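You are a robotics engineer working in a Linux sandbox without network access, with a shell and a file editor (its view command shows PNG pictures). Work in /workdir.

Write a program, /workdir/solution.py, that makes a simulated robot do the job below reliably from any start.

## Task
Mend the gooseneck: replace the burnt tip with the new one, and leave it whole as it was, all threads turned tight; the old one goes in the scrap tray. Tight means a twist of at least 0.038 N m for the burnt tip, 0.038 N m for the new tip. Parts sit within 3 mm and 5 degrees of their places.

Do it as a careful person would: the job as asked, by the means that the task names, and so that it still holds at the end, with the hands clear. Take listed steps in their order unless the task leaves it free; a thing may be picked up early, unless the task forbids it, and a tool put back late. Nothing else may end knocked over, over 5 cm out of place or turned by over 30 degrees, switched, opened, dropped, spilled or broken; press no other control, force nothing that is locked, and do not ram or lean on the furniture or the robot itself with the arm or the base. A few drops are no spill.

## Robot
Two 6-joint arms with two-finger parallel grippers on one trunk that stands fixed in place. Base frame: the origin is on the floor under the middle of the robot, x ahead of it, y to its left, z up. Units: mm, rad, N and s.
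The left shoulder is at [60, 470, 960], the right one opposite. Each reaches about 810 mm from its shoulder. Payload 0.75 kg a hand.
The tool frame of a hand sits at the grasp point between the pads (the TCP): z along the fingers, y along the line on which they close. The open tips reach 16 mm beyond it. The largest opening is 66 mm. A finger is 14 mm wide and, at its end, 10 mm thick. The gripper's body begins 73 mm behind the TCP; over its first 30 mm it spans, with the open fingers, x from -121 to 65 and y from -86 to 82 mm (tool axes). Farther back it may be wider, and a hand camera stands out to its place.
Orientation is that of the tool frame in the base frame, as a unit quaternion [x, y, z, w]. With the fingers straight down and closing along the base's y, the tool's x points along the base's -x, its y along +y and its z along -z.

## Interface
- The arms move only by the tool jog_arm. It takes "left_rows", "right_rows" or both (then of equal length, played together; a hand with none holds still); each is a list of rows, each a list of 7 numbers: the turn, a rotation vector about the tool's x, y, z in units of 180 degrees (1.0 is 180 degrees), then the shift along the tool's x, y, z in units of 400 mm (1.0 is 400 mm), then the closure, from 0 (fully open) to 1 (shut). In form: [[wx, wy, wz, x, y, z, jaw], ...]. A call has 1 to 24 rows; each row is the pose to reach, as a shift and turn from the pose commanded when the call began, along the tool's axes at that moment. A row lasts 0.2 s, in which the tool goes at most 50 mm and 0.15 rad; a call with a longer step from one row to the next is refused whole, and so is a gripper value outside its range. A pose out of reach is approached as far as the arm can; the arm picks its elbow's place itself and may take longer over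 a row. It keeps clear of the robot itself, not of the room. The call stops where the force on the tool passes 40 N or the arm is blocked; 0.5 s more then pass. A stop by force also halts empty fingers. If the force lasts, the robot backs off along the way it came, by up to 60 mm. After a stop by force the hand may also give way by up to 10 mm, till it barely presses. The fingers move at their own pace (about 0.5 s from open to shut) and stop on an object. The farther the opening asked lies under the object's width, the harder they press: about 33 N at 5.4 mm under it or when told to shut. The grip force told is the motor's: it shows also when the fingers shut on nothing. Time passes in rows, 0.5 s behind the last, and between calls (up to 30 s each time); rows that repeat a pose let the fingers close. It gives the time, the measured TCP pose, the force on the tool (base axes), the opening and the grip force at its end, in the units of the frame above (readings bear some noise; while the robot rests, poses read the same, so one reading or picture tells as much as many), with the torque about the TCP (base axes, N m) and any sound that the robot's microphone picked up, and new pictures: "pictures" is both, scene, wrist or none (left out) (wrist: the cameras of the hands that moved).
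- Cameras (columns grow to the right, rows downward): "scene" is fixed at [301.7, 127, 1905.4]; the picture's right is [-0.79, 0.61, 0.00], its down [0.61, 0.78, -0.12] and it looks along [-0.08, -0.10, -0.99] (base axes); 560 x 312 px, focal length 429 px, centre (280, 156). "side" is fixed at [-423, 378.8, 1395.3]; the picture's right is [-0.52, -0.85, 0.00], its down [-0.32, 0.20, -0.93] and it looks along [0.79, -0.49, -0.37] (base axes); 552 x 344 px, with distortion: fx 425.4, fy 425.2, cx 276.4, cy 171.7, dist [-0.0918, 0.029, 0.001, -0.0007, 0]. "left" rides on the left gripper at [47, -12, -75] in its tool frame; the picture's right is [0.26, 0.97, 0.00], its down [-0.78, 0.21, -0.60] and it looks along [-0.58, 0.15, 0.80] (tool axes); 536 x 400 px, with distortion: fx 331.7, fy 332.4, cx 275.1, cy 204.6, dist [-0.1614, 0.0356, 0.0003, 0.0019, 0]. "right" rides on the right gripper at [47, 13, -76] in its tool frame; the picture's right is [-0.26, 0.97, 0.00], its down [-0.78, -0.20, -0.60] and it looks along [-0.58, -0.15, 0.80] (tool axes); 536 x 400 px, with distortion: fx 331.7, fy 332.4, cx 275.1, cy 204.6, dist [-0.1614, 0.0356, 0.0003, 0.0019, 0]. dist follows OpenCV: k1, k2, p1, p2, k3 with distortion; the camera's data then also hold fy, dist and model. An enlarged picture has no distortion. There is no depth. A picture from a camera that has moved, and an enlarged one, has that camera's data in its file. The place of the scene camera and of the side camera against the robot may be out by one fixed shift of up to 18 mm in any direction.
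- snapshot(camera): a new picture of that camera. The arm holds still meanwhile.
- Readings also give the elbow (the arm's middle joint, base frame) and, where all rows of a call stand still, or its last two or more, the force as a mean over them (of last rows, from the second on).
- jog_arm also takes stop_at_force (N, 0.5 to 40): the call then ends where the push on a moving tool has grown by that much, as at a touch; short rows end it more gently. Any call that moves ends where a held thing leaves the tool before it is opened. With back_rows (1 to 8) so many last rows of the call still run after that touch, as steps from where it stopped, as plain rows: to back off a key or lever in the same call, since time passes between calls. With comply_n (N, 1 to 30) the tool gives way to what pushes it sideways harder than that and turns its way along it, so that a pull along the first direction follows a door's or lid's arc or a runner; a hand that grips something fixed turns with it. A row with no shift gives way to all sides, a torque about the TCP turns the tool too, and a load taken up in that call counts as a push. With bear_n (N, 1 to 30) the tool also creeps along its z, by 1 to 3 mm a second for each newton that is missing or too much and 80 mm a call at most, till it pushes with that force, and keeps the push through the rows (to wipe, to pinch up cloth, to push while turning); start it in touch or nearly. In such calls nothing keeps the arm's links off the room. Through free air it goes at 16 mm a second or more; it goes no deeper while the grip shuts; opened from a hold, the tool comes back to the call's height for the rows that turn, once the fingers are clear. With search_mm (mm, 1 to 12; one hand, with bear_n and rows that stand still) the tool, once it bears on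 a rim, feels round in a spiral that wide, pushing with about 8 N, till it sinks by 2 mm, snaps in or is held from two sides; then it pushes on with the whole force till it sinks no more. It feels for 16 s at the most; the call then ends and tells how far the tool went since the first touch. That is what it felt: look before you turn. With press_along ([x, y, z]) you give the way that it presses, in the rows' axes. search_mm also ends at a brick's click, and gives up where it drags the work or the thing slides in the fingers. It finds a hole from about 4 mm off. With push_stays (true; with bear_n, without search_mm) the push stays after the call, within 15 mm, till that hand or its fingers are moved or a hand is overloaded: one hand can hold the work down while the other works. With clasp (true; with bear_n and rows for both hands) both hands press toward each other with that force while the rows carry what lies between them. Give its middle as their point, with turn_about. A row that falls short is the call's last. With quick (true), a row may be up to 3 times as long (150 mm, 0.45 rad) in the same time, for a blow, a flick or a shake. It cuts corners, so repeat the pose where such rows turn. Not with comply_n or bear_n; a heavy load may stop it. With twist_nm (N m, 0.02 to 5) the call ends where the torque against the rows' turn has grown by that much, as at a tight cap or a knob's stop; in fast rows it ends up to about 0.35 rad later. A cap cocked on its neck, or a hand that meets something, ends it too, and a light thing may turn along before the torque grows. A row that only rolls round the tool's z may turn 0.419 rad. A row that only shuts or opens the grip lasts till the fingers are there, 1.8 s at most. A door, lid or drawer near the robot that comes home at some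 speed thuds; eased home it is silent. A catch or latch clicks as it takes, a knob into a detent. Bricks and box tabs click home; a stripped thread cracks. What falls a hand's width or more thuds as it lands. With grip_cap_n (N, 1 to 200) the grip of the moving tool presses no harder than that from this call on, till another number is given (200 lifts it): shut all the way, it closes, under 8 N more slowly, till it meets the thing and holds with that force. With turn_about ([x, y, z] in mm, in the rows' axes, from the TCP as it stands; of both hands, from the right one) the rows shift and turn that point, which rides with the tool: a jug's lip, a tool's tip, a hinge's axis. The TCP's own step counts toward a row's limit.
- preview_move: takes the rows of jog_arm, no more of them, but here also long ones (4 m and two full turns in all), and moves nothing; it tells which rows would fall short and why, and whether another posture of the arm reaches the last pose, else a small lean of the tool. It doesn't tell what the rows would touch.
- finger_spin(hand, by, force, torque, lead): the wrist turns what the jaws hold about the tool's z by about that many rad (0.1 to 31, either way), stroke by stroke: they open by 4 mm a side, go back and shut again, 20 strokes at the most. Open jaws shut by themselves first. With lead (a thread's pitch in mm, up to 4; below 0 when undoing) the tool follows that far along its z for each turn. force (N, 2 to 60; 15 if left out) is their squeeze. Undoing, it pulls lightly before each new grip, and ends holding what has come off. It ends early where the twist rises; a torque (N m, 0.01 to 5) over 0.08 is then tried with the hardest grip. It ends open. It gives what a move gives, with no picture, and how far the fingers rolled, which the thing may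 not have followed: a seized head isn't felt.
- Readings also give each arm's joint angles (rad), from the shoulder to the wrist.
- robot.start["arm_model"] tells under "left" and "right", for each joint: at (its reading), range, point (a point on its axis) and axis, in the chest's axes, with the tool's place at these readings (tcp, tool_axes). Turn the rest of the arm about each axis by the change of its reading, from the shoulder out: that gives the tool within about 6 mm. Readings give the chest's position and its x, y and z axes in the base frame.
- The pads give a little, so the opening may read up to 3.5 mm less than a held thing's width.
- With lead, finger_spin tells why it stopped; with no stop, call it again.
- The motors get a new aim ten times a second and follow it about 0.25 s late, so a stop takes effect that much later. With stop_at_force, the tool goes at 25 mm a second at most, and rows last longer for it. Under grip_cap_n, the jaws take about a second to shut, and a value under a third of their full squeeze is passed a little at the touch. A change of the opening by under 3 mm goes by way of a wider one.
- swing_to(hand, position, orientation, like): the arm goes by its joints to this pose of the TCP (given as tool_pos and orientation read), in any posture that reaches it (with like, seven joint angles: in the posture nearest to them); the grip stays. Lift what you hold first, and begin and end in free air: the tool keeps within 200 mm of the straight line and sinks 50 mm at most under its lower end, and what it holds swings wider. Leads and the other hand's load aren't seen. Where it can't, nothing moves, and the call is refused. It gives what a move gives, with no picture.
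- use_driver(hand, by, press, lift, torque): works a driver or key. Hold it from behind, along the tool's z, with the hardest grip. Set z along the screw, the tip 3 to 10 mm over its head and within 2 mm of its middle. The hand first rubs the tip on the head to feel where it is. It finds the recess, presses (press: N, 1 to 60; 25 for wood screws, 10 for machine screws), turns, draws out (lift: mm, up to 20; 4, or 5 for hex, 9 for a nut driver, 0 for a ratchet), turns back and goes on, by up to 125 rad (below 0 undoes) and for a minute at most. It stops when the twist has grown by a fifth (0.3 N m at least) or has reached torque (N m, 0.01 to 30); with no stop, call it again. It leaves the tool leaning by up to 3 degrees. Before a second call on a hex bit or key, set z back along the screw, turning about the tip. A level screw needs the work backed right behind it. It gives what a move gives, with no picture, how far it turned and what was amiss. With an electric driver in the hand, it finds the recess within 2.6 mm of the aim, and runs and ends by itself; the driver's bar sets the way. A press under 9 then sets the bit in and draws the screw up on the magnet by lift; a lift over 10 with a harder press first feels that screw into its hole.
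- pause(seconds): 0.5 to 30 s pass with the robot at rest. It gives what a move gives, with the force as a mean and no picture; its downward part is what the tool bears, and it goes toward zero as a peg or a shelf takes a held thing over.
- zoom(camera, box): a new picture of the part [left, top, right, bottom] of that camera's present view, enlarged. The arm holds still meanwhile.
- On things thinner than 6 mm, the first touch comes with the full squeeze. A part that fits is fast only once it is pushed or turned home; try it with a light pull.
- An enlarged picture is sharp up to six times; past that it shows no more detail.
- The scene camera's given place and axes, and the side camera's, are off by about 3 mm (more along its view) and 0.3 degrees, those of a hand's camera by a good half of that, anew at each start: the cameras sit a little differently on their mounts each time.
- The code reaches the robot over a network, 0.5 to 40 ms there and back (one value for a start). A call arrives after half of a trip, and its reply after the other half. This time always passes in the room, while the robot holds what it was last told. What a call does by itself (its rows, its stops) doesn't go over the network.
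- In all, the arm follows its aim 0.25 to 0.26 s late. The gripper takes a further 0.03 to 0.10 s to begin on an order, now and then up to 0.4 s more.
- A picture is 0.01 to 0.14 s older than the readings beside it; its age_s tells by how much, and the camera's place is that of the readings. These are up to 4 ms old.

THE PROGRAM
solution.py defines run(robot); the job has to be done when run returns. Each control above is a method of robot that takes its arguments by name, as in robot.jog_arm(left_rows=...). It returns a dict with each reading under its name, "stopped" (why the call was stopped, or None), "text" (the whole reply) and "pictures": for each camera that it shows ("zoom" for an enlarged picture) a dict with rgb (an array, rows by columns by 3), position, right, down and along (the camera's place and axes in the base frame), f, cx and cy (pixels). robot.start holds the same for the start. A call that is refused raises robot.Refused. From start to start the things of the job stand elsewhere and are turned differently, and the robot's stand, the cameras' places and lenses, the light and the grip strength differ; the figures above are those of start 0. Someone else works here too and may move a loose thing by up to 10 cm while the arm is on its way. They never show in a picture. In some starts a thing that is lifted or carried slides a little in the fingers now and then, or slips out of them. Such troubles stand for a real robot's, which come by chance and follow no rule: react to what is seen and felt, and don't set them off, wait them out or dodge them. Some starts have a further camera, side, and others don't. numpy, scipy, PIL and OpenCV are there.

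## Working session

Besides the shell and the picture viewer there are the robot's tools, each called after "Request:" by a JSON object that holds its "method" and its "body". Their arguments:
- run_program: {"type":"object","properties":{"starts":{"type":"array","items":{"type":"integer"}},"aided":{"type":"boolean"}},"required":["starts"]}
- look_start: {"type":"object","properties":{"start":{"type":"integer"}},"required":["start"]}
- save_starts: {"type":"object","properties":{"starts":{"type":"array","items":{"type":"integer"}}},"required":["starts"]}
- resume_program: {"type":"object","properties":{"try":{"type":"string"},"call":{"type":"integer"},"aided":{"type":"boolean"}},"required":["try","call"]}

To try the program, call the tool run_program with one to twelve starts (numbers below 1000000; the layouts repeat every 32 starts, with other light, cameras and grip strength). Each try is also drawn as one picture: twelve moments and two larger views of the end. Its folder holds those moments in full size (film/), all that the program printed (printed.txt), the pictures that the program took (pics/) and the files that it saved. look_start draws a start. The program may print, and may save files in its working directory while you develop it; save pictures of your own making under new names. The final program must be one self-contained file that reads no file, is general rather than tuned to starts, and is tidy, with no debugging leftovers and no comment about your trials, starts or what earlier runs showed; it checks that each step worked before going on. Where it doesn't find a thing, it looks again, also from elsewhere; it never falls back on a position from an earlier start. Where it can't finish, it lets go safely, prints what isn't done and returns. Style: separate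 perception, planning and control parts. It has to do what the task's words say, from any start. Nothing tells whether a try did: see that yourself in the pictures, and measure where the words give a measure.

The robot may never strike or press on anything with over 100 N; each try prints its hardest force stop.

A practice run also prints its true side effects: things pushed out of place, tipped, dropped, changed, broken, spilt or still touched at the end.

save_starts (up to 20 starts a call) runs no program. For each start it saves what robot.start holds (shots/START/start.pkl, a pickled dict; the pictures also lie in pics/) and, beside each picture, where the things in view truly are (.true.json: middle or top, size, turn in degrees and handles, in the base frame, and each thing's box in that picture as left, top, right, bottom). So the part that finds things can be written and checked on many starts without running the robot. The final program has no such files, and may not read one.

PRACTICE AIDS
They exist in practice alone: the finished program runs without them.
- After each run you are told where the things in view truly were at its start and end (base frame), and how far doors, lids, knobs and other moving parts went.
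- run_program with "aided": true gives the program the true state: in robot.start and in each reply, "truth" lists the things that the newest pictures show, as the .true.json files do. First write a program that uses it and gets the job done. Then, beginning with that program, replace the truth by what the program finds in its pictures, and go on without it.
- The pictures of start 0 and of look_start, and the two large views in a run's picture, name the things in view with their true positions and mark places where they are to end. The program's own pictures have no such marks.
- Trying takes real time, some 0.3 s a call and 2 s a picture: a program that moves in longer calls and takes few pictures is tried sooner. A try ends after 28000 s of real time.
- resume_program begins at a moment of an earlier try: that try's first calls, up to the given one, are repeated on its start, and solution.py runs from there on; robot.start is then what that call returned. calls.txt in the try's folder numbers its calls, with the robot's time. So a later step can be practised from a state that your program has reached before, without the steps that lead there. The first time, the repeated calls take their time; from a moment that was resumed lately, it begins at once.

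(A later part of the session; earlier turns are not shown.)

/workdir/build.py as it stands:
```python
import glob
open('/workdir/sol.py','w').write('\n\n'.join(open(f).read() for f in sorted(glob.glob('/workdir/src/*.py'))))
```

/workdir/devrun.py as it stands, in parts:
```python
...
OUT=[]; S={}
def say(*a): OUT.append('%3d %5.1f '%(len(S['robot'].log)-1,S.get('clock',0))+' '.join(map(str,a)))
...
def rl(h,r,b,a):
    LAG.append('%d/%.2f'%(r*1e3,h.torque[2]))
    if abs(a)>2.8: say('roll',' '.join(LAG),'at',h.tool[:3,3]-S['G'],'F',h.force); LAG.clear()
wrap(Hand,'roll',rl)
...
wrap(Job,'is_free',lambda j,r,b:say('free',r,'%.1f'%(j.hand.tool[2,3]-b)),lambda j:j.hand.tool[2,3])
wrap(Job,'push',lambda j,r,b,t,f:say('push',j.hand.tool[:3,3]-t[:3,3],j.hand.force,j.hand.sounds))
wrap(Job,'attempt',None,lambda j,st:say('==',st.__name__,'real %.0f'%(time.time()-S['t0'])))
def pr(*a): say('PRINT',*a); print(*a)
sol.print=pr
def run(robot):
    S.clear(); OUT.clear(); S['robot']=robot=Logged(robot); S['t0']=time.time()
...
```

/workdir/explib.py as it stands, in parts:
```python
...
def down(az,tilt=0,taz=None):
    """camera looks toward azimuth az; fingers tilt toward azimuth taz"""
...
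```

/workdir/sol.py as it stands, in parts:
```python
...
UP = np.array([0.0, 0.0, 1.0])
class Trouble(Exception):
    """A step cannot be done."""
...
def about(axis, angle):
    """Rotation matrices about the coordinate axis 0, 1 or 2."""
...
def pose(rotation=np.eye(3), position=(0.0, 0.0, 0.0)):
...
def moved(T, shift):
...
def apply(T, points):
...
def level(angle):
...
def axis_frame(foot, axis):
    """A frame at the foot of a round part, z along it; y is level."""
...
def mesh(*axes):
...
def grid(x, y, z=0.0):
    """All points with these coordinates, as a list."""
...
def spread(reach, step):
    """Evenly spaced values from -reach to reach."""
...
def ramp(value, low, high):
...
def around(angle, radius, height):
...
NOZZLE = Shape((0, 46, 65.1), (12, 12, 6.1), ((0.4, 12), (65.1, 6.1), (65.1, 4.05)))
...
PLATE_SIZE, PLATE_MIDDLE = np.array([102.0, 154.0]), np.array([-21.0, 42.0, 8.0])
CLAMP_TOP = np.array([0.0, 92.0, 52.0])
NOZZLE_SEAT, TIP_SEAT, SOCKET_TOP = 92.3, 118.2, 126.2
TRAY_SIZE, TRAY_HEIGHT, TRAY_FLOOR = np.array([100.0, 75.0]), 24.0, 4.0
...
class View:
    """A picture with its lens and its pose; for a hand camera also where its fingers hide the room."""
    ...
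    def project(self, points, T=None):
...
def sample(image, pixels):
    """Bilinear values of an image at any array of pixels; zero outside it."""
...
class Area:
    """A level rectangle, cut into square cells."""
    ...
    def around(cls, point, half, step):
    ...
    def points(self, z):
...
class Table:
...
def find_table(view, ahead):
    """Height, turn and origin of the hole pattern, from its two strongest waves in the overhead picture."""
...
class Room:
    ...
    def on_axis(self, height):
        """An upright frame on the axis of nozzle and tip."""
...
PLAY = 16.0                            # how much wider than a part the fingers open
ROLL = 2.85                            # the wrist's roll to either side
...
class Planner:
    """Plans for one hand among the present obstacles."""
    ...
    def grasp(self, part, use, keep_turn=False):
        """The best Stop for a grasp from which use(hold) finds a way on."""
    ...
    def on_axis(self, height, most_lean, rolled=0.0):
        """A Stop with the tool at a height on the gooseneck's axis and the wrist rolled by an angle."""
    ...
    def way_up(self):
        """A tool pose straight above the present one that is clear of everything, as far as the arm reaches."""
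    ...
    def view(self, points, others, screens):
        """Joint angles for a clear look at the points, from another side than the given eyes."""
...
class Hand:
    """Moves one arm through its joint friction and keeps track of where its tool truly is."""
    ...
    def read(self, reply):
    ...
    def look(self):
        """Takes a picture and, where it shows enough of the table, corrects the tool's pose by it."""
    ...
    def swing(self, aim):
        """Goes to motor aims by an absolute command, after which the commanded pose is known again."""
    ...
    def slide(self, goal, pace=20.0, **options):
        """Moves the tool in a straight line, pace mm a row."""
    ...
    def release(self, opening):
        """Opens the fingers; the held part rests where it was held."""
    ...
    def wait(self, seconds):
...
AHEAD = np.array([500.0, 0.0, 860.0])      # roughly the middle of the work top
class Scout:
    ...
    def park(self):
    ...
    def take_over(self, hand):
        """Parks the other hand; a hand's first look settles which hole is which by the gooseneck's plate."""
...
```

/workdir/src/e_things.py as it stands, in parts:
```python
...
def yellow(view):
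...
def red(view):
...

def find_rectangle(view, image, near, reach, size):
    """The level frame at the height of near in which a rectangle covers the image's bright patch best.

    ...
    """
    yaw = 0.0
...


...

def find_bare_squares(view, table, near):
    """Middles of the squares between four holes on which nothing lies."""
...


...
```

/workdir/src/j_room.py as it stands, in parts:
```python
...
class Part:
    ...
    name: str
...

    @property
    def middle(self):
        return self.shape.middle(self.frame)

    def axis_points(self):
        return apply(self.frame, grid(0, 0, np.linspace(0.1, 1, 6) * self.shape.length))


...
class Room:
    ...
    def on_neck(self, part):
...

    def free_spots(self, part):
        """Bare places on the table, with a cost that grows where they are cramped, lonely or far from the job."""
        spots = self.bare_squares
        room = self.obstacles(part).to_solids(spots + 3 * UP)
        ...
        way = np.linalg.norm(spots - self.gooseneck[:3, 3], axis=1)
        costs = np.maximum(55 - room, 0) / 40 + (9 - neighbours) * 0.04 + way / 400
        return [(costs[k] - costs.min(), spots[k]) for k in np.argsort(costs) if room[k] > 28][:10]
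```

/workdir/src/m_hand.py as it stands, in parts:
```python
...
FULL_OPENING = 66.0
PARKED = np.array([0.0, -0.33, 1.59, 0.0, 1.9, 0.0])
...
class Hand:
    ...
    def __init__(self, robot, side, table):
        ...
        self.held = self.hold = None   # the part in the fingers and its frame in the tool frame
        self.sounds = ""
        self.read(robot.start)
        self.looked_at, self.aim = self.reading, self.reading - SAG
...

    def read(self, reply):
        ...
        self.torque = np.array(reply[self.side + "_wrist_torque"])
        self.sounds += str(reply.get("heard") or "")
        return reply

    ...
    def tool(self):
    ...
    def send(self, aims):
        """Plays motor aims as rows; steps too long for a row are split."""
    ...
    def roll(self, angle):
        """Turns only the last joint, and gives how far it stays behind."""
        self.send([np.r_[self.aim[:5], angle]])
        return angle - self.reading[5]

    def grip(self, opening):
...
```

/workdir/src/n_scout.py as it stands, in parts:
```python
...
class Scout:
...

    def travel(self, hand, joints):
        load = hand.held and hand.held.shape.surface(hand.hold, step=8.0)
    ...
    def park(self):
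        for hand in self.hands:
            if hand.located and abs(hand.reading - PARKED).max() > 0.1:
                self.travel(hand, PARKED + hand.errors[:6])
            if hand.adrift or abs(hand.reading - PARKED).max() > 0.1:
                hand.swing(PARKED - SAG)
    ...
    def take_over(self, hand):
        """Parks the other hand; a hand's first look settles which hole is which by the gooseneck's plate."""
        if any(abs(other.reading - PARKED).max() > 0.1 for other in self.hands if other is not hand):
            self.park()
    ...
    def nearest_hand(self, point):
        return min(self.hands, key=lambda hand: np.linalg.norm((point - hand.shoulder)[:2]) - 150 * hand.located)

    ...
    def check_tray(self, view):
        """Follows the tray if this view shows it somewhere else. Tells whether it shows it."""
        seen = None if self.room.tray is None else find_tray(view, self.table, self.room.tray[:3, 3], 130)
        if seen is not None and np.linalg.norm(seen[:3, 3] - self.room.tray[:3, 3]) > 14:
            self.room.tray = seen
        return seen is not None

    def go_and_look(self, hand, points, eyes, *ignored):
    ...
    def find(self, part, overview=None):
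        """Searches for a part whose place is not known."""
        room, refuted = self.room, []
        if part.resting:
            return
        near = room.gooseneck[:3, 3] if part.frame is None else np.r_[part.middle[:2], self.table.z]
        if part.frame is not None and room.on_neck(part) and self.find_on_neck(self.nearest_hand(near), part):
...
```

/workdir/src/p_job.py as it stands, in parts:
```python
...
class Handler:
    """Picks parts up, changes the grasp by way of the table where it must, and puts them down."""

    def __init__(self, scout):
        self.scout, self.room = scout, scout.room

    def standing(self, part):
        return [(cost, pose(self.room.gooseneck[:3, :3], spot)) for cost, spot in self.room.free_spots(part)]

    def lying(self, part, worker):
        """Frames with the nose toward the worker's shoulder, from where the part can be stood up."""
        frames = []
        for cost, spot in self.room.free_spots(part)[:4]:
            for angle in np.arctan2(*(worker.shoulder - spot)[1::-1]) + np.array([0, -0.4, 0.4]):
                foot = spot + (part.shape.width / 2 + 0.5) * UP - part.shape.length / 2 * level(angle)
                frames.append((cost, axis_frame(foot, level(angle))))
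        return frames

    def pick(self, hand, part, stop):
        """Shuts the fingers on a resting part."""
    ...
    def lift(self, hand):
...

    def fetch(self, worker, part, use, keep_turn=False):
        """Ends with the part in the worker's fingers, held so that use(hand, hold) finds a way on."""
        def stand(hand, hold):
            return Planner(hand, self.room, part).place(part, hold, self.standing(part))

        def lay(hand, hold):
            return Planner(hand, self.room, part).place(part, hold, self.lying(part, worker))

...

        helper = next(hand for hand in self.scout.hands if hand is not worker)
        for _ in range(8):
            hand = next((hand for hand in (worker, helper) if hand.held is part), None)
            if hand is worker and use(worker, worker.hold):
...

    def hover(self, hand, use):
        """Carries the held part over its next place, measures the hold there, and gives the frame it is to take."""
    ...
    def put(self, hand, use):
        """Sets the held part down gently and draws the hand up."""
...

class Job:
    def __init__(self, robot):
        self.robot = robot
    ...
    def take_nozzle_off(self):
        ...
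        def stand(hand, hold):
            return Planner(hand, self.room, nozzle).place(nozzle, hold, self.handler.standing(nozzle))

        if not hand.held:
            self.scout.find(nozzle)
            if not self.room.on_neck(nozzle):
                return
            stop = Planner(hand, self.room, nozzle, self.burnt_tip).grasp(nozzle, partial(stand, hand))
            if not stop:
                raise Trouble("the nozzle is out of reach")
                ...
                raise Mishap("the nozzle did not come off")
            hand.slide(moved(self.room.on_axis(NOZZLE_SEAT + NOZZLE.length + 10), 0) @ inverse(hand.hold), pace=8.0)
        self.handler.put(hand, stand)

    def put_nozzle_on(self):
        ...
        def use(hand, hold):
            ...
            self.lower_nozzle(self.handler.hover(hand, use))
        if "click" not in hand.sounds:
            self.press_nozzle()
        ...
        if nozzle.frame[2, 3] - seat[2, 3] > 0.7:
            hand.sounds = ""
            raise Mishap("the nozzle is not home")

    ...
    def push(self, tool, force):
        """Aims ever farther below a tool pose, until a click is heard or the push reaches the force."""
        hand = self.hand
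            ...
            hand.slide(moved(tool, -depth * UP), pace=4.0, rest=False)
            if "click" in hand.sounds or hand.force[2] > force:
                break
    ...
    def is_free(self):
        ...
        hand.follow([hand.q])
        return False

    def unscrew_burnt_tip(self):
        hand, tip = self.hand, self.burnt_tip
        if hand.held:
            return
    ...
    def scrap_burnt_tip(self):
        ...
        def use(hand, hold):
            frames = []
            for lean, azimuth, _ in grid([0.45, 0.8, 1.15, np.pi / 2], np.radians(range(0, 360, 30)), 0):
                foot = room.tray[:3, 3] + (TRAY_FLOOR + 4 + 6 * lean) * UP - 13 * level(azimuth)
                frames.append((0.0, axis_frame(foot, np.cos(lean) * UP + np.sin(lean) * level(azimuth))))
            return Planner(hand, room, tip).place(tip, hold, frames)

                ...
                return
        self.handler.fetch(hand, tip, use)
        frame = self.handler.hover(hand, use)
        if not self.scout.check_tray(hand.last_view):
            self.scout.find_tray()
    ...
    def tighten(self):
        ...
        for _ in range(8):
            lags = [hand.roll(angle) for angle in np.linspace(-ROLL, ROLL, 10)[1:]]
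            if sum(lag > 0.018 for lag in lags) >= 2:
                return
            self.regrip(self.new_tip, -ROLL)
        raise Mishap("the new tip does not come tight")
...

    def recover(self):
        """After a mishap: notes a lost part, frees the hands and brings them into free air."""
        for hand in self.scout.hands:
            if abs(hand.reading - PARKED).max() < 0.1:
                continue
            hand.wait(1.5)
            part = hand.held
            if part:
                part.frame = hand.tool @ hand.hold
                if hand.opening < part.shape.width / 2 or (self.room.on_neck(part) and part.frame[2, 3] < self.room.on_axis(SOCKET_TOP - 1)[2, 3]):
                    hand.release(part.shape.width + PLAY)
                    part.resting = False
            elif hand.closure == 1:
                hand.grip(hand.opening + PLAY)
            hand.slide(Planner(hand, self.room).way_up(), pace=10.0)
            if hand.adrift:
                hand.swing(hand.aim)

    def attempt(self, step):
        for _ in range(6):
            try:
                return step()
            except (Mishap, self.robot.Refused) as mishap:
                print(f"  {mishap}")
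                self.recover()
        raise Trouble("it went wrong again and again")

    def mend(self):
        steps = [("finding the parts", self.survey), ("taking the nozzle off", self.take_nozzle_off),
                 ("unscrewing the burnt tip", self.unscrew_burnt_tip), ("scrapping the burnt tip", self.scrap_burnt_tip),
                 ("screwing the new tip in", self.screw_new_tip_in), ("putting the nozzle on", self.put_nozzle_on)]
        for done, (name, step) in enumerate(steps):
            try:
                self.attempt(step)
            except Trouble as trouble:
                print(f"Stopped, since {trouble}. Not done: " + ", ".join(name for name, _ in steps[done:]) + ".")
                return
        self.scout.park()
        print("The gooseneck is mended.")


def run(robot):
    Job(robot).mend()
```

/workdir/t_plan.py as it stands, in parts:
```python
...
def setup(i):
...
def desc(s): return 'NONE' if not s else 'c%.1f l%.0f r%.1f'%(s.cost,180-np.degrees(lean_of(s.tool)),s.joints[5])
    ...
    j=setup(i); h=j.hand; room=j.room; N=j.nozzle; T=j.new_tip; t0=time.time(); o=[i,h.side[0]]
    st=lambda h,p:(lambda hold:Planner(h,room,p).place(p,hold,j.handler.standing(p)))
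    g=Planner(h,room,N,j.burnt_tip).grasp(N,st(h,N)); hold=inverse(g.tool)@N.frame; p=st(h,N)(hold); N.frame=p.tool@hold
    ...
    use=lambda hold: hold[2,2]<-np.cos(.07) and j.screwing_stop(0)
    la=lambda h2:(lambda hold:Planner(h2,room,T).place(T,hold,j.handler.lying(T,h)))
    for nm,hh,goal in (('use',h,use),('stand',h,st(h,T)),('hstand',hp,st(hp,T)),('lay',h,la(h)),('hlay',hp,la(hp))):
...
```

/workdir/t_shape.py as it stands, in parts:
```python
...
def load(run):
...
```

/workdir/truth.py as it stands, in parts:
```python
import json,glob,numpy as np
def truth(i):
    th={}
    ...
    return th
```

```bash
cd /workdir; python3 - <<'E'
import re
p='src/e_things.py'; s=open(p).read()
a=s.index('def find_rectangle'); b=s.index('def find_bare_squares')
new='''def evidence(view, image, points, height):
    """For a body of this height over each point: 1 where the image shows it, -0.3 where not, 0 where hidden."""
    ends = [view.project(points + rise * UP) for rise in {0.0, height}]
    return np.min([(1.3 * sample(image, pixels) - 0.3) * sample(view.clear, pixels) for pixels in ends], 0)


def inside(frame, size):
    return apply(frame, grid(spread(size[0] / 2 - 5, 3), spread(size[1] / 2 - 5, 3)))


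def find_box(view, image, near, reach, size, height, least_share):
    """The level frame at the height of near in which a box covers the image's bright patch; None without one."""
    yaw = 0.0
    for step, turns in ((4.0, spread(np.pi / 2, 0.087)), (1.0, spread(0.1, 0.0125))):
        area = Area.around(near, reach + max(size), step)
        flat = evidence(view, image, area.points(near[2]), height)
        cells = mesh(*[spread(0.8 * max(size), step)] * 2)
        options = []
        for angle in yaw + turns:
            outside = (abs(cells @ about(2, angle)[:2, :2]) - size / 2).max(-1)
            kernel = ramp(outside, step / 2, -step / 2) - ramp(outside, 0, step) * (outside < 12)
            score = cv2.filter2D(flat, -1, kernel, borderType=cv2.BORDER_CONSTANT)
            options.append((score.max(), angle, area.place(*np.unravel_index(score.argmax(), score.shape))))
        _, yaw, place = max(options, key=lambda option: option[0])
        near, reach = np.r_[place, near[2]], 0.0
    frame = pose(about(2, yaw), near)
    return frame if evidence(view, image, inside(frame, size), height).clip(0).mean() > least_share else None


def find_gooseneck(view, table, near, reach):
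    """The gooseneck's frame, from its yellow plate and the dark clamp on it; None if it is not seen."""
    image = yellow(view)
    plate = find_box(view, image, np.r_[near[:2], table.z + PLATE_MIDDLE[2]], reach, PLATE_SIZE, 0.0, 0.33)
    if plate is None:
        return None
    frames = [plate @ pose(about(2, angle)) @ pose(position=-PLATE_MIDDLE) for angle in (0, np.pi)]
    clamp = CLAMP_TOP + grid(spread(18, 3), spread(18, 3))
    return min(frames, key=lambda T: sample(image, view.project(apply(T, clamp))).mean())


def find_tray(view, table, near, reach):
    """The frame on the table under the middle of the red tray; None if it is not seen."""
    return find_box(view, red(view), np.r_[near[:2], table.z], reach, TRAY_SIZE, TRAY_HEIGHT, 0.5)


def shows_tray(view, frame):
    """Whether enough of the tray is seen in this frame, and nothing speaks against it."""
    votes = evidence(view, red(view), inside(frame, TRAY_SIZE), TRAY_HEIGHT)
    return (votes < -0.2).mean() < 0.3 * (votes > 0.3).mean() > 0.03


'''
open(p,'w').write(s[:a]+new+s[b:])
E
python3 build.py; cat > t_tray.py <<'E'
from t_data import *
log=pickle.load(open('runs/019_start5/log.pkl','rb'))
class R: pass
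r=R(); r.start=log[0][2]; tb=Table(850.,np.zeros(2),0.); H={s:Hand(r,s,tb) for s in('left','right')}
t=truth(5)['scrap tray']; print(t); T=pose(about(2,np.radians(t['yaw'])),np.r_[t['centre'][:2],850]); ims=[]
for k,(name,kw,rep) in enumerate(log[1:200],1):
    for s,h in H.items():
        if s+'_joint angles' in rep: h.read(rep)
    if name=='snapshot':
        h=H[kw['camera']]; r.snapshot=lambda camera,rep=rep:rep; v=h.look()
        e=evidence(v,red(v),inside(T,TRAY_SIZE),TRAY_HEIGHT)
        if (e!=0).mean()>0.2:
            f=find_tray(v,tb,T[:3,3],130)
            print(k,v.aligned,'hit %.2f miss %.2f'%((e>.3).mean(),(e<-.2).mean()),None if f is None else (f[:2,3]-T[:2,3],round(np.degrees(np.arctan2(f[1,0],f[0,0])))))
            if k in(119,120,132,133,135,136): cv2.imwrite(f'v/t{k}.jpg',np.hstack([v.rgb[...,::-1],np.dstack([red(v)*255,red(v)*255,v.clear*120])]))
for i in range(32):
    st=pickle.load(open(f'shots/{i}/start.pkl','rb')); v=View(st['pictures']['scene']); tb2=find_table(v,AHEAD); t=truth(i)
    g=find_gooseneck(v,tb2,AHEAD,450); f=find_tray(v,tb2,AHEAD,600)
    if 'scrap tray' in t and f is not None and g is not None: print(i,np.round(f[:2,3]-g[:2,3]-np.array(t['scrap tray']['centre'][:2])+t['push-on nozzle']['centre'][:2]),end=';')
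    else: print(i,f is None,g is None,end=';')
E
python3 t_tray.py; ls v/t*.jpg
```

```text
{'name': 'scrap tray', 'centre': [416.0, 105.0, 862.0], 'size': [100.0, 75.0, 24.0], 'yaw': -99.0, 'tilt': 0, 'foot_top_z': [850.0, 874.0], 'box': [197, 113, 293, 196]}
8 True hit 0.97 miss 0.01 (array([2., 1.]), 80)
10 True hit 1.00 miss 0.00 (array([1., 1.]), 80)
13 True hit 0.77 miss 0.01 (array([1., 0.]), 81)
119 True hit 0.48 miss 0.00 None
123 True hit 0.28 miss 0.04 None
132 True hit 0.56 miss 0.00 (array([0., 0.]), 81)
135 True hit 0.24 miss 0.00 None
142 True hit 0.43 miss 0.04 None
144 True hit 0.86 miss 0.12 (array([1., 1.]), 80)
147 True hit 0.89 miss 0.08 (array([0., 1.]), 81)
0 [-0. -1.];1 False False;2 [-8.  2.];3 [-0. -1.];4 [-4. -0.];5 [-1.  1.];6 [4. 1.];7 [-1. -3.];8 [3. 4.];9 [1. 6.];10 False False;11 [10. 19.];12 [-4.  2.];13 [-3.  5.];14 [1. 0.];15 [-3.  1.];16 [2. 2.];17 [-7. -0.];18 [-4.  1.];19 [-3.  1.];20 [  3. -11.];21 [0. 2.];22 [-1. -3.];23 [-2. -3.];24 [ 8. -2.];25 [-4. -1.];26 [-3.  1.];27 [-1. -2.];28 [0. 1.];29 [-2. 10.];30 [4. 1.];31 [-1.  2.];v/t119.jpg
v/t132.jpg
v/t135.jpg[ WARN:0@5.273] global loadsave.cpp:1063 imwrite_ Unsupported depth image for selected encoder is fallbacked to CV_8U.
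```

```bash
cd /workdir; python3 - <<'E'
def sub(p,*pairs):
    s=open(p).read()
    for a,b in pairs:
        assert s.count(a)==1,(p,a,s.count(a)); s=s.replace(a,b)
    open(p,'w').write(s)
open('ed.py','w').write('''def sub(p,*pairs):
    p='/workdir/'+p; s=open(p).read()
    for a,b in pairs:
        assert s.count(a)==1,(p,a,s.count(a)); s=s.replace(a,b)
    open(p,'w').write(s)
''')
sub('src/e_things.py',('''    return (votes < -0.2).mean() < 0.3 * (votes > 0.3).mean() > 0.03
''','''    hits, misses = (votes > 0.3).mean(), (votes < -0.2).mean()
    return hits > 0.15 and misses < 0.2 * hits
'''))
sub('src/n_scout.py',('''        seen = None if self.room.tray is None else find_tray(view, self.table, self.room.tray[:3, 3], 130)
        if seen is not None and np.linalg.norm(seen[:3, 3] - self.room.tray[:3, 3]) > 14:
            self.room.tray = seen
        return seen is not None
''','''        tray = self.room.tray
        seen = find_tray(view, self.table, tray[:3, 3], 130)
        if seen is not None and np.linalg.norm(seen[:3, 3] - tray[:3, 3]) > 7:
            self.room.tray = seen
        return seen is not None or shows_tray(view, tray)
'''),
('''            return False
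        self.travel(hand, joints)
''','''            return False
        if not hand.held and hand.closure > 0:
            hand.grip(FULL_OPENING)
        self.travel(hand, joints)
'''),
('- 150 * hand.located','- 300 * hand.located'))
sub('src/m_hand.py',('''        self.sounds = ""
''','''        self.snapped = False           # something was heard to snap home
'''),('''        self.sounds += str(reply.get("heard") or "")
''','''        self.snapped |= any(sound in str(reply.get("heard")) for sound in ("snap", "click"))
'''),('''        """Turns only the last joint, and gives how far it stays behind."""
        self.send([np.r_[self.aim[:5], angle]])
        return angle - self.reading[5]
''','''        """Turns only the last joint, and gives the twist that then holds it back."""
        self.send([np.r_[self.aim[:5], angle]])
        return abs(self.torque @ self.tool[:3, 2])
'''))
sub('src/p_job.py',('if "click" not in hand.sounds:','if not hand.snapped:'),('''            hand.sounds = ""
            raise''','''            hand.snapped = False
            raise'''),('''        hand.sounds = ""
''','''        hand.snapped = False
'''),('if "click" in hand.sounds or','if hand.snapped or'),('until a click is heard','until a snap is heard'),
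('moved(self.room.on_axis(NOZZLE_SEAT + NOZZLE.length + 10), 0) @','self.room.on_axis(NOZZLE_SEAT + NOZZLE.length + 10) @'),
('''            lags = [hand.roll(angle) for angle in np.linspace(-ROLL, ROLL, 10)[1:]]
            if sum(lag > 0.018 for lag in lags) >= 2:
                return
''','''            last = 0.0
            for angle in np.linspace(-ROLL, ROLL, 9)[1:]:
                twist = hand.roll(angle)
                if min(last, twist) > TIGHT:
                    return
                last = twist
'''),
('''            for lean, azimuth, _ in grid([0.45, 0.8, 1.15, np.pi / 2], np.radians(range(0, 360, 30)), 0):
                foot = room.tray[:3, 3] + (TRAY_FLOOR + 4 + 6 * lean) * UP - 13 * level(azimuth)
                frames.append((0.0, axis_frame(foot, np.cos(lean) * UP + np.sin(lean) * level(azimuth))))
''','''            for lean, azimuth, gap in grid([0.45, 0.8, 1.15, np.pi / 2], np.radians(range(0, 360, 30)), [4, 9]):
                foot = room.tray[:3, 3] + (TRAY_FLOOR + gap + 6 * lean) * UP - 13 * level(azimuth)
                frames.append((gap / 20, axis_frame(foot, np.cos(lean) * UP + np.sin(lean) * level(azimuth))))
'''),
('''class Job:
''','''TIGHT = 0.075      # N m: well above both the wrist's friction and the twist that is asked for


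class Job:
'''))
sub('devrun.py',("j.hand.sounds","j.hand.snapped"),("LAG.append('%d/%.2f'%(r*1e3,h.torque[2]))","LAG.append('%d/%.2f'%((a-h.reading[5])*1e3,h.torque[2]))"),("    if abs(a)>2.8: say(","    if abs(a)>2.8 or r>0.07: say("))
E
python3 build.py; cat > t_scrap.py <<'E'
from t_plan import *
for i in range(32):
    j=setup(i); h=j.hand; room=j.room; tip=j.burnt_tip; j.nozzle.resting=False; tip.resting=False
    if room.tray is None: continue
    o=[]
    for z in (21,24,28):
        hold=pose(about(1,np.pi),[0,0,z]); frames=[]; t0=time.time()
        for lean, azimuth, gap in grid([0.45, 0.8, 1.15, np.pi / 2], np.radians(range(0, 360, 30)), [4, 9]):
            foot = room.tray[:3, 3] + (TRAY_FLOOR + gap + 6 * lean) * UP - 13 * level(azimuth)
            frames.append((gap / 20, axis_frame(foot, np.cos(lean) * UP + np.sin(lean) * level(azimuth))))
        s=Planner(h, room, tip).place(tip, hold, frames); o.append(desc(s)+(' z%.0f'%((s.tool@hold)[2,3]-854) if s else '')+' %.1fs'%(time.time()-t0))
    print(i,int(np.linalg.norm((room.tray[:3,3]-h.shoulder)[:2])),*o,sep=' | ')
E
python3 t_scrap.py
```

```text
0 | 422 | c0.4 l26 r-0.0 z7 0.9s | c0.4 l26 r0.1 z7 0.9s | c0.4 l26 r0.1 z7 0.9s
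2 | 690 | c1.1 l46 r-0.9 z14 0.4s | c1.0 l46 r-0.2 z14 0.4s | c0.8 l46 r-1.0 z9 0.2s
3 | 694 | c1.0 l46 r0.8 z14 0.4s | c0.8 l46 r0.9 z9 0.2s | c0.7 l46 r0.9 z9 0.2s
4 | 670 | c0.9 l46 r1.0 z14 0.4s | c0.7 l46 r1.0 z9 0.3s | c0.7 l46 r1.0 z9 0.2s
5 | 676 | c0.9 l46 r-1.0 z9 0.4s | c0.9 l46 r-1.0 z9 0.4s | c0.9 l46 r0.6 z14 0.4s
6 | 483 | c0.4 l26 r0.4 z7 0.7s | c0.4 l26 r0.4 z7 0.7s | c0.4 l26 r0.4 z7 0.7s
7 | 534 | c0.4 l26 r-0.1 z7 0.5s | c0.4 l26 r-0.1 z7 0.5s | c0.4 l26 r-0.1 z7 0.6s
8 | 528 | c0.4 l26 r-0.3 z7 0.9s | c0.4 l26 r-0.0 z7 1.1s | c0.4 l26 r-0.0 z7 0.7s
9 | 487 | c0.4 l26 r0.0 z7 0.8s | c0.4 l26 r0.0 z7 0.8s | c0.4 l26 r0.0 z7 0.8s
11 | 629 | c0.4 l26 r-0.1 z7 0.3s | c0.4 l26 r-0.1 z7 0.3s | c0.4 l26 r-0.1 z7 0.3s
12 | 496 | c0.5 l26 r0.1 z7 0.7s | c0.5 l26 r0.1 z7 0.7s | c0.5 l26 r0.1 z7 0.7s
13 | 606 | c0.4 l26 r0.0 z7 0.3s | c0.4 l26 r0.0 z7 0.3s | c0.4 l26 r0.0 z7 0.3s
14 | 546 | c0.4 l26 r-0.1 z7 0.5s | c0.4 l26 r-0.1 z7 0.6s | c0.4 l26 r-0.1 z7 0.6s
15 | 677 | c0.7 l46 r-1.0 z9 0.3s | c0.7 l46 r-1.0 z9 0.3s | c0.7 l46 r-1.0 z9 0.2s
16 | 737 | NONE 0.2s | NONE 0.2s | NONE 0.3s
17 | 576 | c0.4 l26 r-0.0 z7 0.4s | c0.4 l26 r-0.0 z7 0.4s | c0.4 l26 r-0.0 z7 0.4s
18 | 655 | c0.6 l46 r0.4 z9 0.3s | c0.6 l46 r0.1 z9 0.4s | c0.6 l46 r0.1 z9 0.4s
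19 | 603 | c0.4 l26 r0.1 z7 0.3s | c0.4 l26 r0.1 z7 0.3s | c0.4 l26 r0.1 z7 0.3s
20 | 661 | c0.8 l26 r0.2 z7 0.4s | c0.8 l26 r-0.0 z7 0.4s | c0.8 l26 r-0.0 z7 0.4s
21 | 621 | c0.4 l26 r0.2 z7 0.3s | c0.4 l26 r-0.0 z7 0.3s | c0.4 l26 r-0.0 z7 0.3s
22 | 664 | c0.6 l46 r0.3 z9 0.2s | c0.6 l46 r0.3 z9 0.2s | c0.6 l46 r0.3 z9 0.3s
23 | 551 | c0.4 l26 r0.2 z7 0.5s | c0.4 l26 r-0.1 z7 0.5s | c0.4 l26 r-0.1 z7 0.5s
24 | 661 | c0.8 l26 r0.3 z7 0.4s | c0.8 l26 r-0.0 z7 0.4s | c0.8 l26 r-0.0 z7 0.4s
25 | 682 | c0.8 l46 r-0.8 z9 0.2s | c0.8 l46 r-0.8 z9 0.2s | c0.8 l46 r-0.8 z9 0.2s
26 | 665 | c1.0 l46 r-1.0 z14 0.4s | c0.7 l46 r-1.1 z9 0.2s | c0.7 l46 r-1.1 z9 0.2s
27 | 516 | c0.4 l26 r-0.0 z7 0.6s | c0.4 l26 r-0.0 z7 0.6s | c0.4 l26 r-0.0 z7 0.6s
28 | 653 | c0.7 l26 r-0.1 z7 0.3s | c0.6 l26 r-0.1 z7 0.3s | c0.6 l26 r-0.1 z7 0.3s
29 | 386 | c0.4 l26 r-0.1 z7 0.8s | c0.4 l26 r-0.1 z7 0.9s | c0.4 l26 r-0.1 z7 0.9s
30 | 526 | c0.4 l26 r0.1 z7 0.5s | c0.4 l26 r0.1 z7 0.5s | c0.4 l26 r0.1 z7 0.5s
31 | 688 | c0.9 l46 r0.1 z14 0.4s | c0.6 l46 r0.4 z9 0.2s | c0.6 l46 r0.4 z9 0.2s
```

```bash
cd /workdir; python3 - <<'E'
from ed import sub
sub('src/j_room.py',('''    def free_spots(self, part):
        """Bare places on the table, with a cost that grows where they are cramped, lonely or far from the job."""
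''','''    def free_spots(self, part, shoulder):
        """Bare places on the table, with a cost that grows where they are cramped, lonely or far away."""
'''),('''        costs = np.maximum(55 - room, 0) / 40 + (9 - neighbours) * 0.04 + way / 400
''','''        reach = np.linalg.norm((spots - shoulder)[:, :2], axis=1)
        costs = np.maximum(55 - room, 0) / 40 + (9 - neighbours) * 0.04 + way / 400 + np.maximum(reach - 540, 0) / 100
'''))
sub('src/p_job.py',('''    def standing(self, part):
        return [(cost, pose(self.room.gooseneck[:3, :3], spot)) for cost, spot in self.room.free_spots(part)]
''','''    def standing(self, part, worker):
        """Frames in which the part may stand within the worker's reach."""
        spots = self.room.free_spots(part, worker.shoulder)
        return [(cost, pose(self.room.gooseneck[:3, :3], spot)) for cost, spot in spots]
'''),('self.room.free_spots(part)[:4]','self.room.free_spots(part, worker.shoulder)[:4]'),
('hold, self.standing(part))','hold, self.standing(part, worker))'),('self.handler.standing(nozzle))','self.handler.standing(nozzle, hand))'),
('''            frames = []
            for lean, azimuth, gap in grid([0.45, 0.8, 1.15, np.pi / 2], np.radians(range(0, 360, 30)), [4, 9]):
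                foot = room.tray[:3, 3] + (TRAY_FLOOR + gap + 6 * lean) * UP - 13 * level(azimuth)
                frames.append((gap / 20, axis_frame(foot, np.cos(lean) * UP + np.sin(lean) * level(azimuth))))
            return Planner(hand, room, tip).place(tip, hold, frames)
''','''            return Planner(hand, room, tip).place(tip, hold, room.tray_places(hand.shoulder))
'''),
('''        self.handler.fetch(hand, tip, use)
        frame = self.handler.hover(hand, use)
        if not''','''        if not use(hand, pose(about(1, np.pi), 24 * UP)):
            hand = self.scout.other(hand)
        self.handler.fetch(hand, tip, use)
        frame = self.handler.hover(hand, use)
        if not'''),
('''        if not hand.held:
            self.scout.find(tip)
            if room.on_neck(tip):
                self.unscrew''','''        if not self.scout.holder(tip):
            self.scout.find(tip)
            if room.on_neck(tip):
                self.unscrew'''),
('helper = next(hand for hand in self.scout.hands if hand is not worker)','helper = self.scout.other(worker)'),
('hand = next((hand for hand in (worker, helper) if hand.held is part), None)','hand = self.scout.holder(part)'))
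sub('src/n_scout.py',('''    def travel(self''','''    def other(self, hand):
        return self.hands[1 - self.hands.index(hand)]

    def holder(self, part):
        return next((hand for hand in self.hands if hand.held is part), None)

    def travel(self'''),('if any(abs(other.reading - PARKED).max() > 0.1 for other in self.hands if other is not hand):','if not self.other(hand).parked:'),
('if hand.located and abs(hand.reading - PARKED).max() > 0.1:','if hand.located and not hand.parked:'),('if hand.adrift or abs(hand.reading - PARKED).max() > 0.1:','if hand.adrift or not hand.parked:'),
('''        if part.resting:
            return
''','''        if part.resting or self.holder(part):
            return
'''))
sub('src/p_job.py',('if abs(hand.reading - PARKED).max() < 0.1:','if hand.parked:'))
sub('src/m_hand.py',('''    @property
    def shoulder''','''    @property
    def parked(self):
        return abs(self.reading - PARKED).max() < 0.1

    @property
    def shoulder'''))
s=open('src/j_room.py').read()+'''
    def tray_places(self, shoulder):
        """Frames just over the tray's floor from which a tip, let go, tips over inside it; with costs."""
        places, toward = [], np.arctan2(*(shoulder - self.tray[:3, 3])[1::-1])
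        for lean, azimuth, gap in grid([0.45, 0.75, 1.0, np.pi / 2], toward + spread(np.pi, np.pi / 4)[1:], [4, 9, 16]):
            foot = self.tray[:3, 3] + (TRAY_FLOOR + gap + 6 * lean) * UP - 13 * level(azimuth)
            places.append((gap / 20, axis_frame(foot, np.cos(lean) * UP + np.sin(lean) * level(azimuth))))
        return places
'''
open('src/j_room.py','w').write(s)
sub('t_plan.py',('j.handler.standing(p)','j.handler.standing(p,j.hand)'))
E
python3 build.py; cat > t_scrap.py <<'E'
from t_plan import *
for i in (2,3,5,16,20,25):
    j=setup(i); h=j.hand; room=j.room; tip=j.burnt_tip; j.nozzle.resting=False; tip.resting=False
    o=[]
    for z in (21,24,28):
        hold=pose(about(1,np.pi),[0,0,z]); frames=[]; t0=time.time()
        s=Planner(h, room, tip).place(tip, hold, room.tray_places(h.shoulder)); o.append(desc(s)+(' z%.0f'%((s.tool@hold)[2,3]-854) if s else '')+' %.1fs'%(time.time()-t0))
    print(i,int(np.linalg.norm((room.tray[:3,3]-h.shoulder)[:2])),*o,sep=' | ')
E
python3 t_scrap.py; python3 t_plan.py 0 8 16 25 29 6
```

```text
2 | 690 | c1.6 l57 r-1.1 z22 0.6s | c1.6 l57 r-1.1 z22 0.6s | c1.6 l57 r-0.8 z22 0.7s
3 | 694 | c1.2 l43 r2.1 z20 0.5s | c1.2 l43 r2.1 z20 0.5s | c1.2 l43 r-0.3 z20 0.5s
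5 | 676 | c1.0 l43 r1.1 z8 0.5s | c1.0 l43 r1.1 z8 0.5s | c1.0 l43 r-0.3 z8 0.5s
16 | 737 | NONE 0.4s | NONE 0.4s | NONE 0.4s
20 | 661 | c0.8 l26 r0.3 z7 0.4s | c0.8 l26 r0.0 z7 0.4s | c0.8 l26 r0.0 z7 0.4s
25 | 682 | c1.6 l57 r-1.6 z22 0.5s | c1.5 l57 r-1.7 z22 0.6s | c1.2 l57 r-1.7 z15 0.5s
0 l noz c1.0 l20 r0.0 spot [124 125] screw l3.0 tip use c0.0 l0 r-0.1 -> c0.0 l3 r0.0 1.9s
8 l noz c0.9 l15 r-0.1 spot [-75 175] screw l0.0 tip use c0.3 l0 r0.3 -> c0.0 l0 r0.0 4.2s
16 r noz c0.9 l15 r0.1 spot [-125  -75] screw l0.0 tip use c0.2 l0 r-0.1 -> c0.0 l0 r0.0 2.5s
25 r noz c0.7 l5 r-0.1 spot [ 75 -75] screw l0.0 tip hstand c1.0 l0 r0.6 -> c1.0 l0 r0.0 4.6s
29 l noz c1.0 l20 r0.0 spot [124 125] screw l2.5 tip stand c1.8 l45 r1.2 -> c0.5 l45 r2.2 2.9s
6 r noz c0.6 l0 r0.0 spot [75 75] screw l0.0 tip lay c0.1 l0 r1.1 -> c0.1 l0 r-2.7 2.5s
```

```bash
cd /workdir; python3 - <<'E'
from ed import sub
sub('src/j_room.py',('def tray_places(self, shoulder):','def tray_places(self):'),('''        places, toward = [], np.arctan2(*(shoulder - self.tray[:3, 3])[1::-1])
        for lean, azimuth, gap in grid([0.45, 0.75, 1.0, np.pi / 2], toward + spread(np.pi, np.pi / 4)[1:], [4, 9, 16]):
            foot = self.tray[:3, 3] + (TRAY_FLOOR + gap + 6 * lean) * UP - 13 * level(azimuth)
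            places.append((gap / 20, axis_frame(foot, np.cos(lean) * UP + np.sin(lean) * level(azimuth))))
''','''        places = []
        for lean, azimuth, gap in grid([0.45, 0.8, np.pi / 2], spread(np.pi, np.pi / 8)[1:], [4, 9, 14]):
            foot = (TRAY_FLOOR + gap + 6 * lean) * UP - 13 * level(azimuth)
            axis = np.cos(lean) * UP + np.sin(lean) * level(azimuth)
            places.append((gap / 20, self.tray @ axis_frame(foot, axis)))
'''))
sub('src/p_job.py',('room.tray_places(hand.shoulder)','room.tray_places()'))
sub('t_scrap.py',('room.tray_places(h.shoulder)','room.tray_places()'))
E
python3 build.py; python3 t_scrap.py
```

```text
2 | 690 | c1.2 l46 r-2.6 z19 0.7s | c1.2 l46 r-2.6 z19 0.7s | c1.2 l46 r-2.6 z19 0.7s
3 | 694 | c1.2 l46 r2.3 z19 0.8s | c0.9 l46 r1.0 z9 0.6s | c0.9 l46 r1.0 z9 0.5s
5 | 676 | c1.2 l46 r0.5 z19 0.9s | c1.0 l46 r1.2 z9 0.6s | c0.9 l46 r1.2 z9 0.7s
16 | 737 | NONE 0.5s | NONE 0.5s | NONE 0.5s
20 | 661 | c0.8 l26 r0.2 z7 0.5s | c0.8 l46 r1.0 z9 0.5s | c0.8 l46 r1.0 z9 0.5s
25 | 682 | c0.9 l46 r-0.7 z14 0.5s | c0.7 l46 r-0.8 z9 0.3s | c0.7 l46 r-0.8 z9 0.3s
```

```bash
cd /workdir; python3 - <<'E'
from ed import sub
s=open('src/p_job.py').read()
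a=s.index('    def standing(self'); b=s.index('    def pick(self')
s=s[:a]+'''    def standing(self, part, worker):
        """The use that stands a part on the table within the worker's reach."""
        spots = self.room.free_spots(part, worker.shoulder)
        frames = [(cost, pose(self.room.gooseneck[:3, :3], spot)) for cost, spot in spots]
        return lambda hand, hold: Planner(hand, self.room, part).place(part, hold, frames)

    def lying(self, part, worker):
        """The use that lays a part down with its nose toward the worker's shoulder, from where it can be stood up."""
        frames = []
        for cost, spot in self.room.free_spots(part, worker.shoulder)[:4]:
            for angle in np.arctan2(*(worker.shoulder - spot)[1::-1]) + spread(0.4, 0.4):
                foot = spot + (part.shape.width / 2 + 0.5) * UP - part.shape.length / 2 * level(angle)
                frames.append((cost, axis_frame(foot, level(angle))))
        return lambda hand, hold: Planner(hand, self.room, part).place(part, hold, frames)

'''+s[b:]
a=s.index('    def fetch(self'); b=s.index('    def hover(self')
s=s[:a]+'''    def choose_grasp(self, worker, part, use, keep_turn):
        """The hand and the grasp that serve the use, or else bring the part a step nearer to it."""
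        both = [worker, self.scout.other(worker)]
        for goal, hands in ((use, [worker]), (self.standing(part, worker), both), (self.lying(part, worker), both)):
            options = [(hand, Planner(hand, self.room, part).grasp(part, partial(goal, hand), keep_turn and goal is use))
                       for hand in hands]
            options = [(hand, stop) for hand, stop in options if stop]
            if options:
                return min(options, key=lambda option: option[1].cost + 0.5 * (option[0] is not worker))
        raise Trouble(f"the {part.name} lies where it cannot be grasped")

    def fetch(self, worker, part, use, keep_turn=False):
        """Ends with the part in the worker's fingers, held so that the use finds a way on."""
        for _ in range(8):
            hand = self.scout.holder(part)
            if hand is worker and use(worker, worker.hold):
                return
            if hand:
                self.set_aside(hand, worker)
            self.scout.find(part)
            hand, stop = self.choose_grasp(worker, part, use, keep_turn)
            if not hand.located:
                self.scout.take_over(hand)
                hand, stop = self.choose_grasp(worker, part, use, keep_turn)
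            self.pick(hand, part, stop)
            self.lift(hand)
        raise Trouble(f"the {part.name} cannot be brought into a fitting grasp")

    def set_aside(self, hand, worker):
        """Stands the held part on the table, or lays it there if the grasp does not allow that."""
        stand = self.standing(hand.held, worker)
        self.put(hand, stand if stand(hand, hand.hold) else self.lying(hand.held, worker))

'''+s[b:]
a=s.index('    def recover(self'); b=s.index('def run(robot')
s=s[:a]+'''    def recover(self):
        """After a mishap: notes a lost part, frees the hands and brings them into free air."""
        room = self.scout.room
        for hand in self.scout.hands:
            if hand.parked or not room:
                continue
            hand.wait(1.5)
            part = hand.held
            if part:
                part.frame = hand.tool @ hand.hold
                in_socket = room.on_neck(part) and part.frame[2, 3] < room.on_axis(part.seat + 7)[2, 3]
                if hand.opening < part.shape.width / 2 or in_socket:
                    hand.release(part.shape.width + PLAY)
                    part.resting = False
            elif hand.closure == 1:
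                hand.grip(hand.opening + PLAY)
            hand.slide(Planner(hand, room).way_up(), pace=10.0)
            if hand.adrift:
                hand.swing(hand.aim)

    def attempt(self, step):
        for count in range(6):
            try:
                if count:
                    self.recover()
                return step()
            except (Mishap, self.robot.Refused) as mishap:
                print(f"Trying again, since {mishap}.")
        raise Trouble("it went wrong again and again")

    def clear_hands(self):
        """Puts down what is still held, and parks the arms."""
        self.recover()
        for hand in self.scout.hands:
            if hand.held:
                self.handler.set_aside(hand, hand)
        self.scout.park()

    def mend(self):
        steps = [("finding the parts", self.survey),
                 ("taking the nozzle off", self.take_nozzle_off),
                 ("unscrewing the burnt tip", self.unscrew_burnt_tip),
                 ("scrapping the burnt tip", self.scrap_burnt_tip),
                 ("screwing the new tip in", self.screw_new_tip_in),
                 ("putting the nozzle on", self.put_nozzle_on)]
        try:
            while steps:
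                self.attempt(steps[0][1])
                steps.pop(0)
            print("The gooseneck is mended.")
        except Exception as trouble:
            print(f"Stopped, since {trouble}. Not done: {', '.join(name for name, _ in steps)}.")
        try:
            self.attempt(self.clear_hands)
        except Trouble as trouble:
            print(f"The hands are not clear, since {trouble}.")


'''+s[b:]
open('src/p_job.py','w').write(s)
sub('src/p_job.py',('''
        def stand(hand, hold):
            return Planner(hand, self.room, nozzle).place(nozzle, hold, self.handler.standing(nozzle, hand))

        if not hand.held:''','''        if not hand.held:'''),
('''            stop = Planner(hand, self.room, nozzle, self.burnt_tip).grasp(nozzle, partial(stand, hand))
''','''            stand = partial(self.handler.standing(nozzle, hand), hand)
            stop = Planner(hand, self.room, nozzle, self.burnt_tip).grasp(nozzle, stand)
'''),('        self.handler.put(hand, stand)\n','        self.handler.set_aside(hand, hand)\n'),
('''    """Picks parts up, changes the grasp by way of the table where it must, and puts them down."""
''','''    """Picks parts up, changes the grasp by way of the table where it must, and puts them down.

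    A use is a function of a hand and a hold that gives the Stop where the held part is wanted, or None.
    """
'''))
sub('t_plan.py',("st=lambda h,p:(lambda hold:Planner(h,room,p).place(p,hold,j.handler.standing(p,j.hand)))","st=lambda h,p:partial(j.handler.standing(p,j.hand),h)"),("la=lambda h2:(lambda hold:Planner(h2,room,T).place(T,hold,j.handler.lying(T,h)))","la=lambda h2:partial(j.handler.lying(T,h),h2)"))
sub('devrun.py',("def pr(*a): say('PRINT',*a); print(*a)","def pr(*a):\n    say('PRINT',*a); print(*a)\n    if sys.exc_info()[0] and sys.exc_info()[0] not in (Mishap,Trouble): OUT.append(traceback.format_exc()[-900:])"))
E
python3 build.py; python3 t_plan.py 6 25; cat solution.py
```

```text
6 r noz c0.6 l0 r0.0 spot [75 75] screw l0.0 tip lay c0.1 l0 r1.1 -> c0.1 l0 r-2.7 2.4s
25 r noz c0.7 l5 r-0.1 spot [ 75 -75] screw l0.0 tip hstand c1.0 l0 r0.6 -> c1.0 l0 r0.0 4.6s
import sys; sys.path.insert(0,'/workdir')
from devrun import run
```

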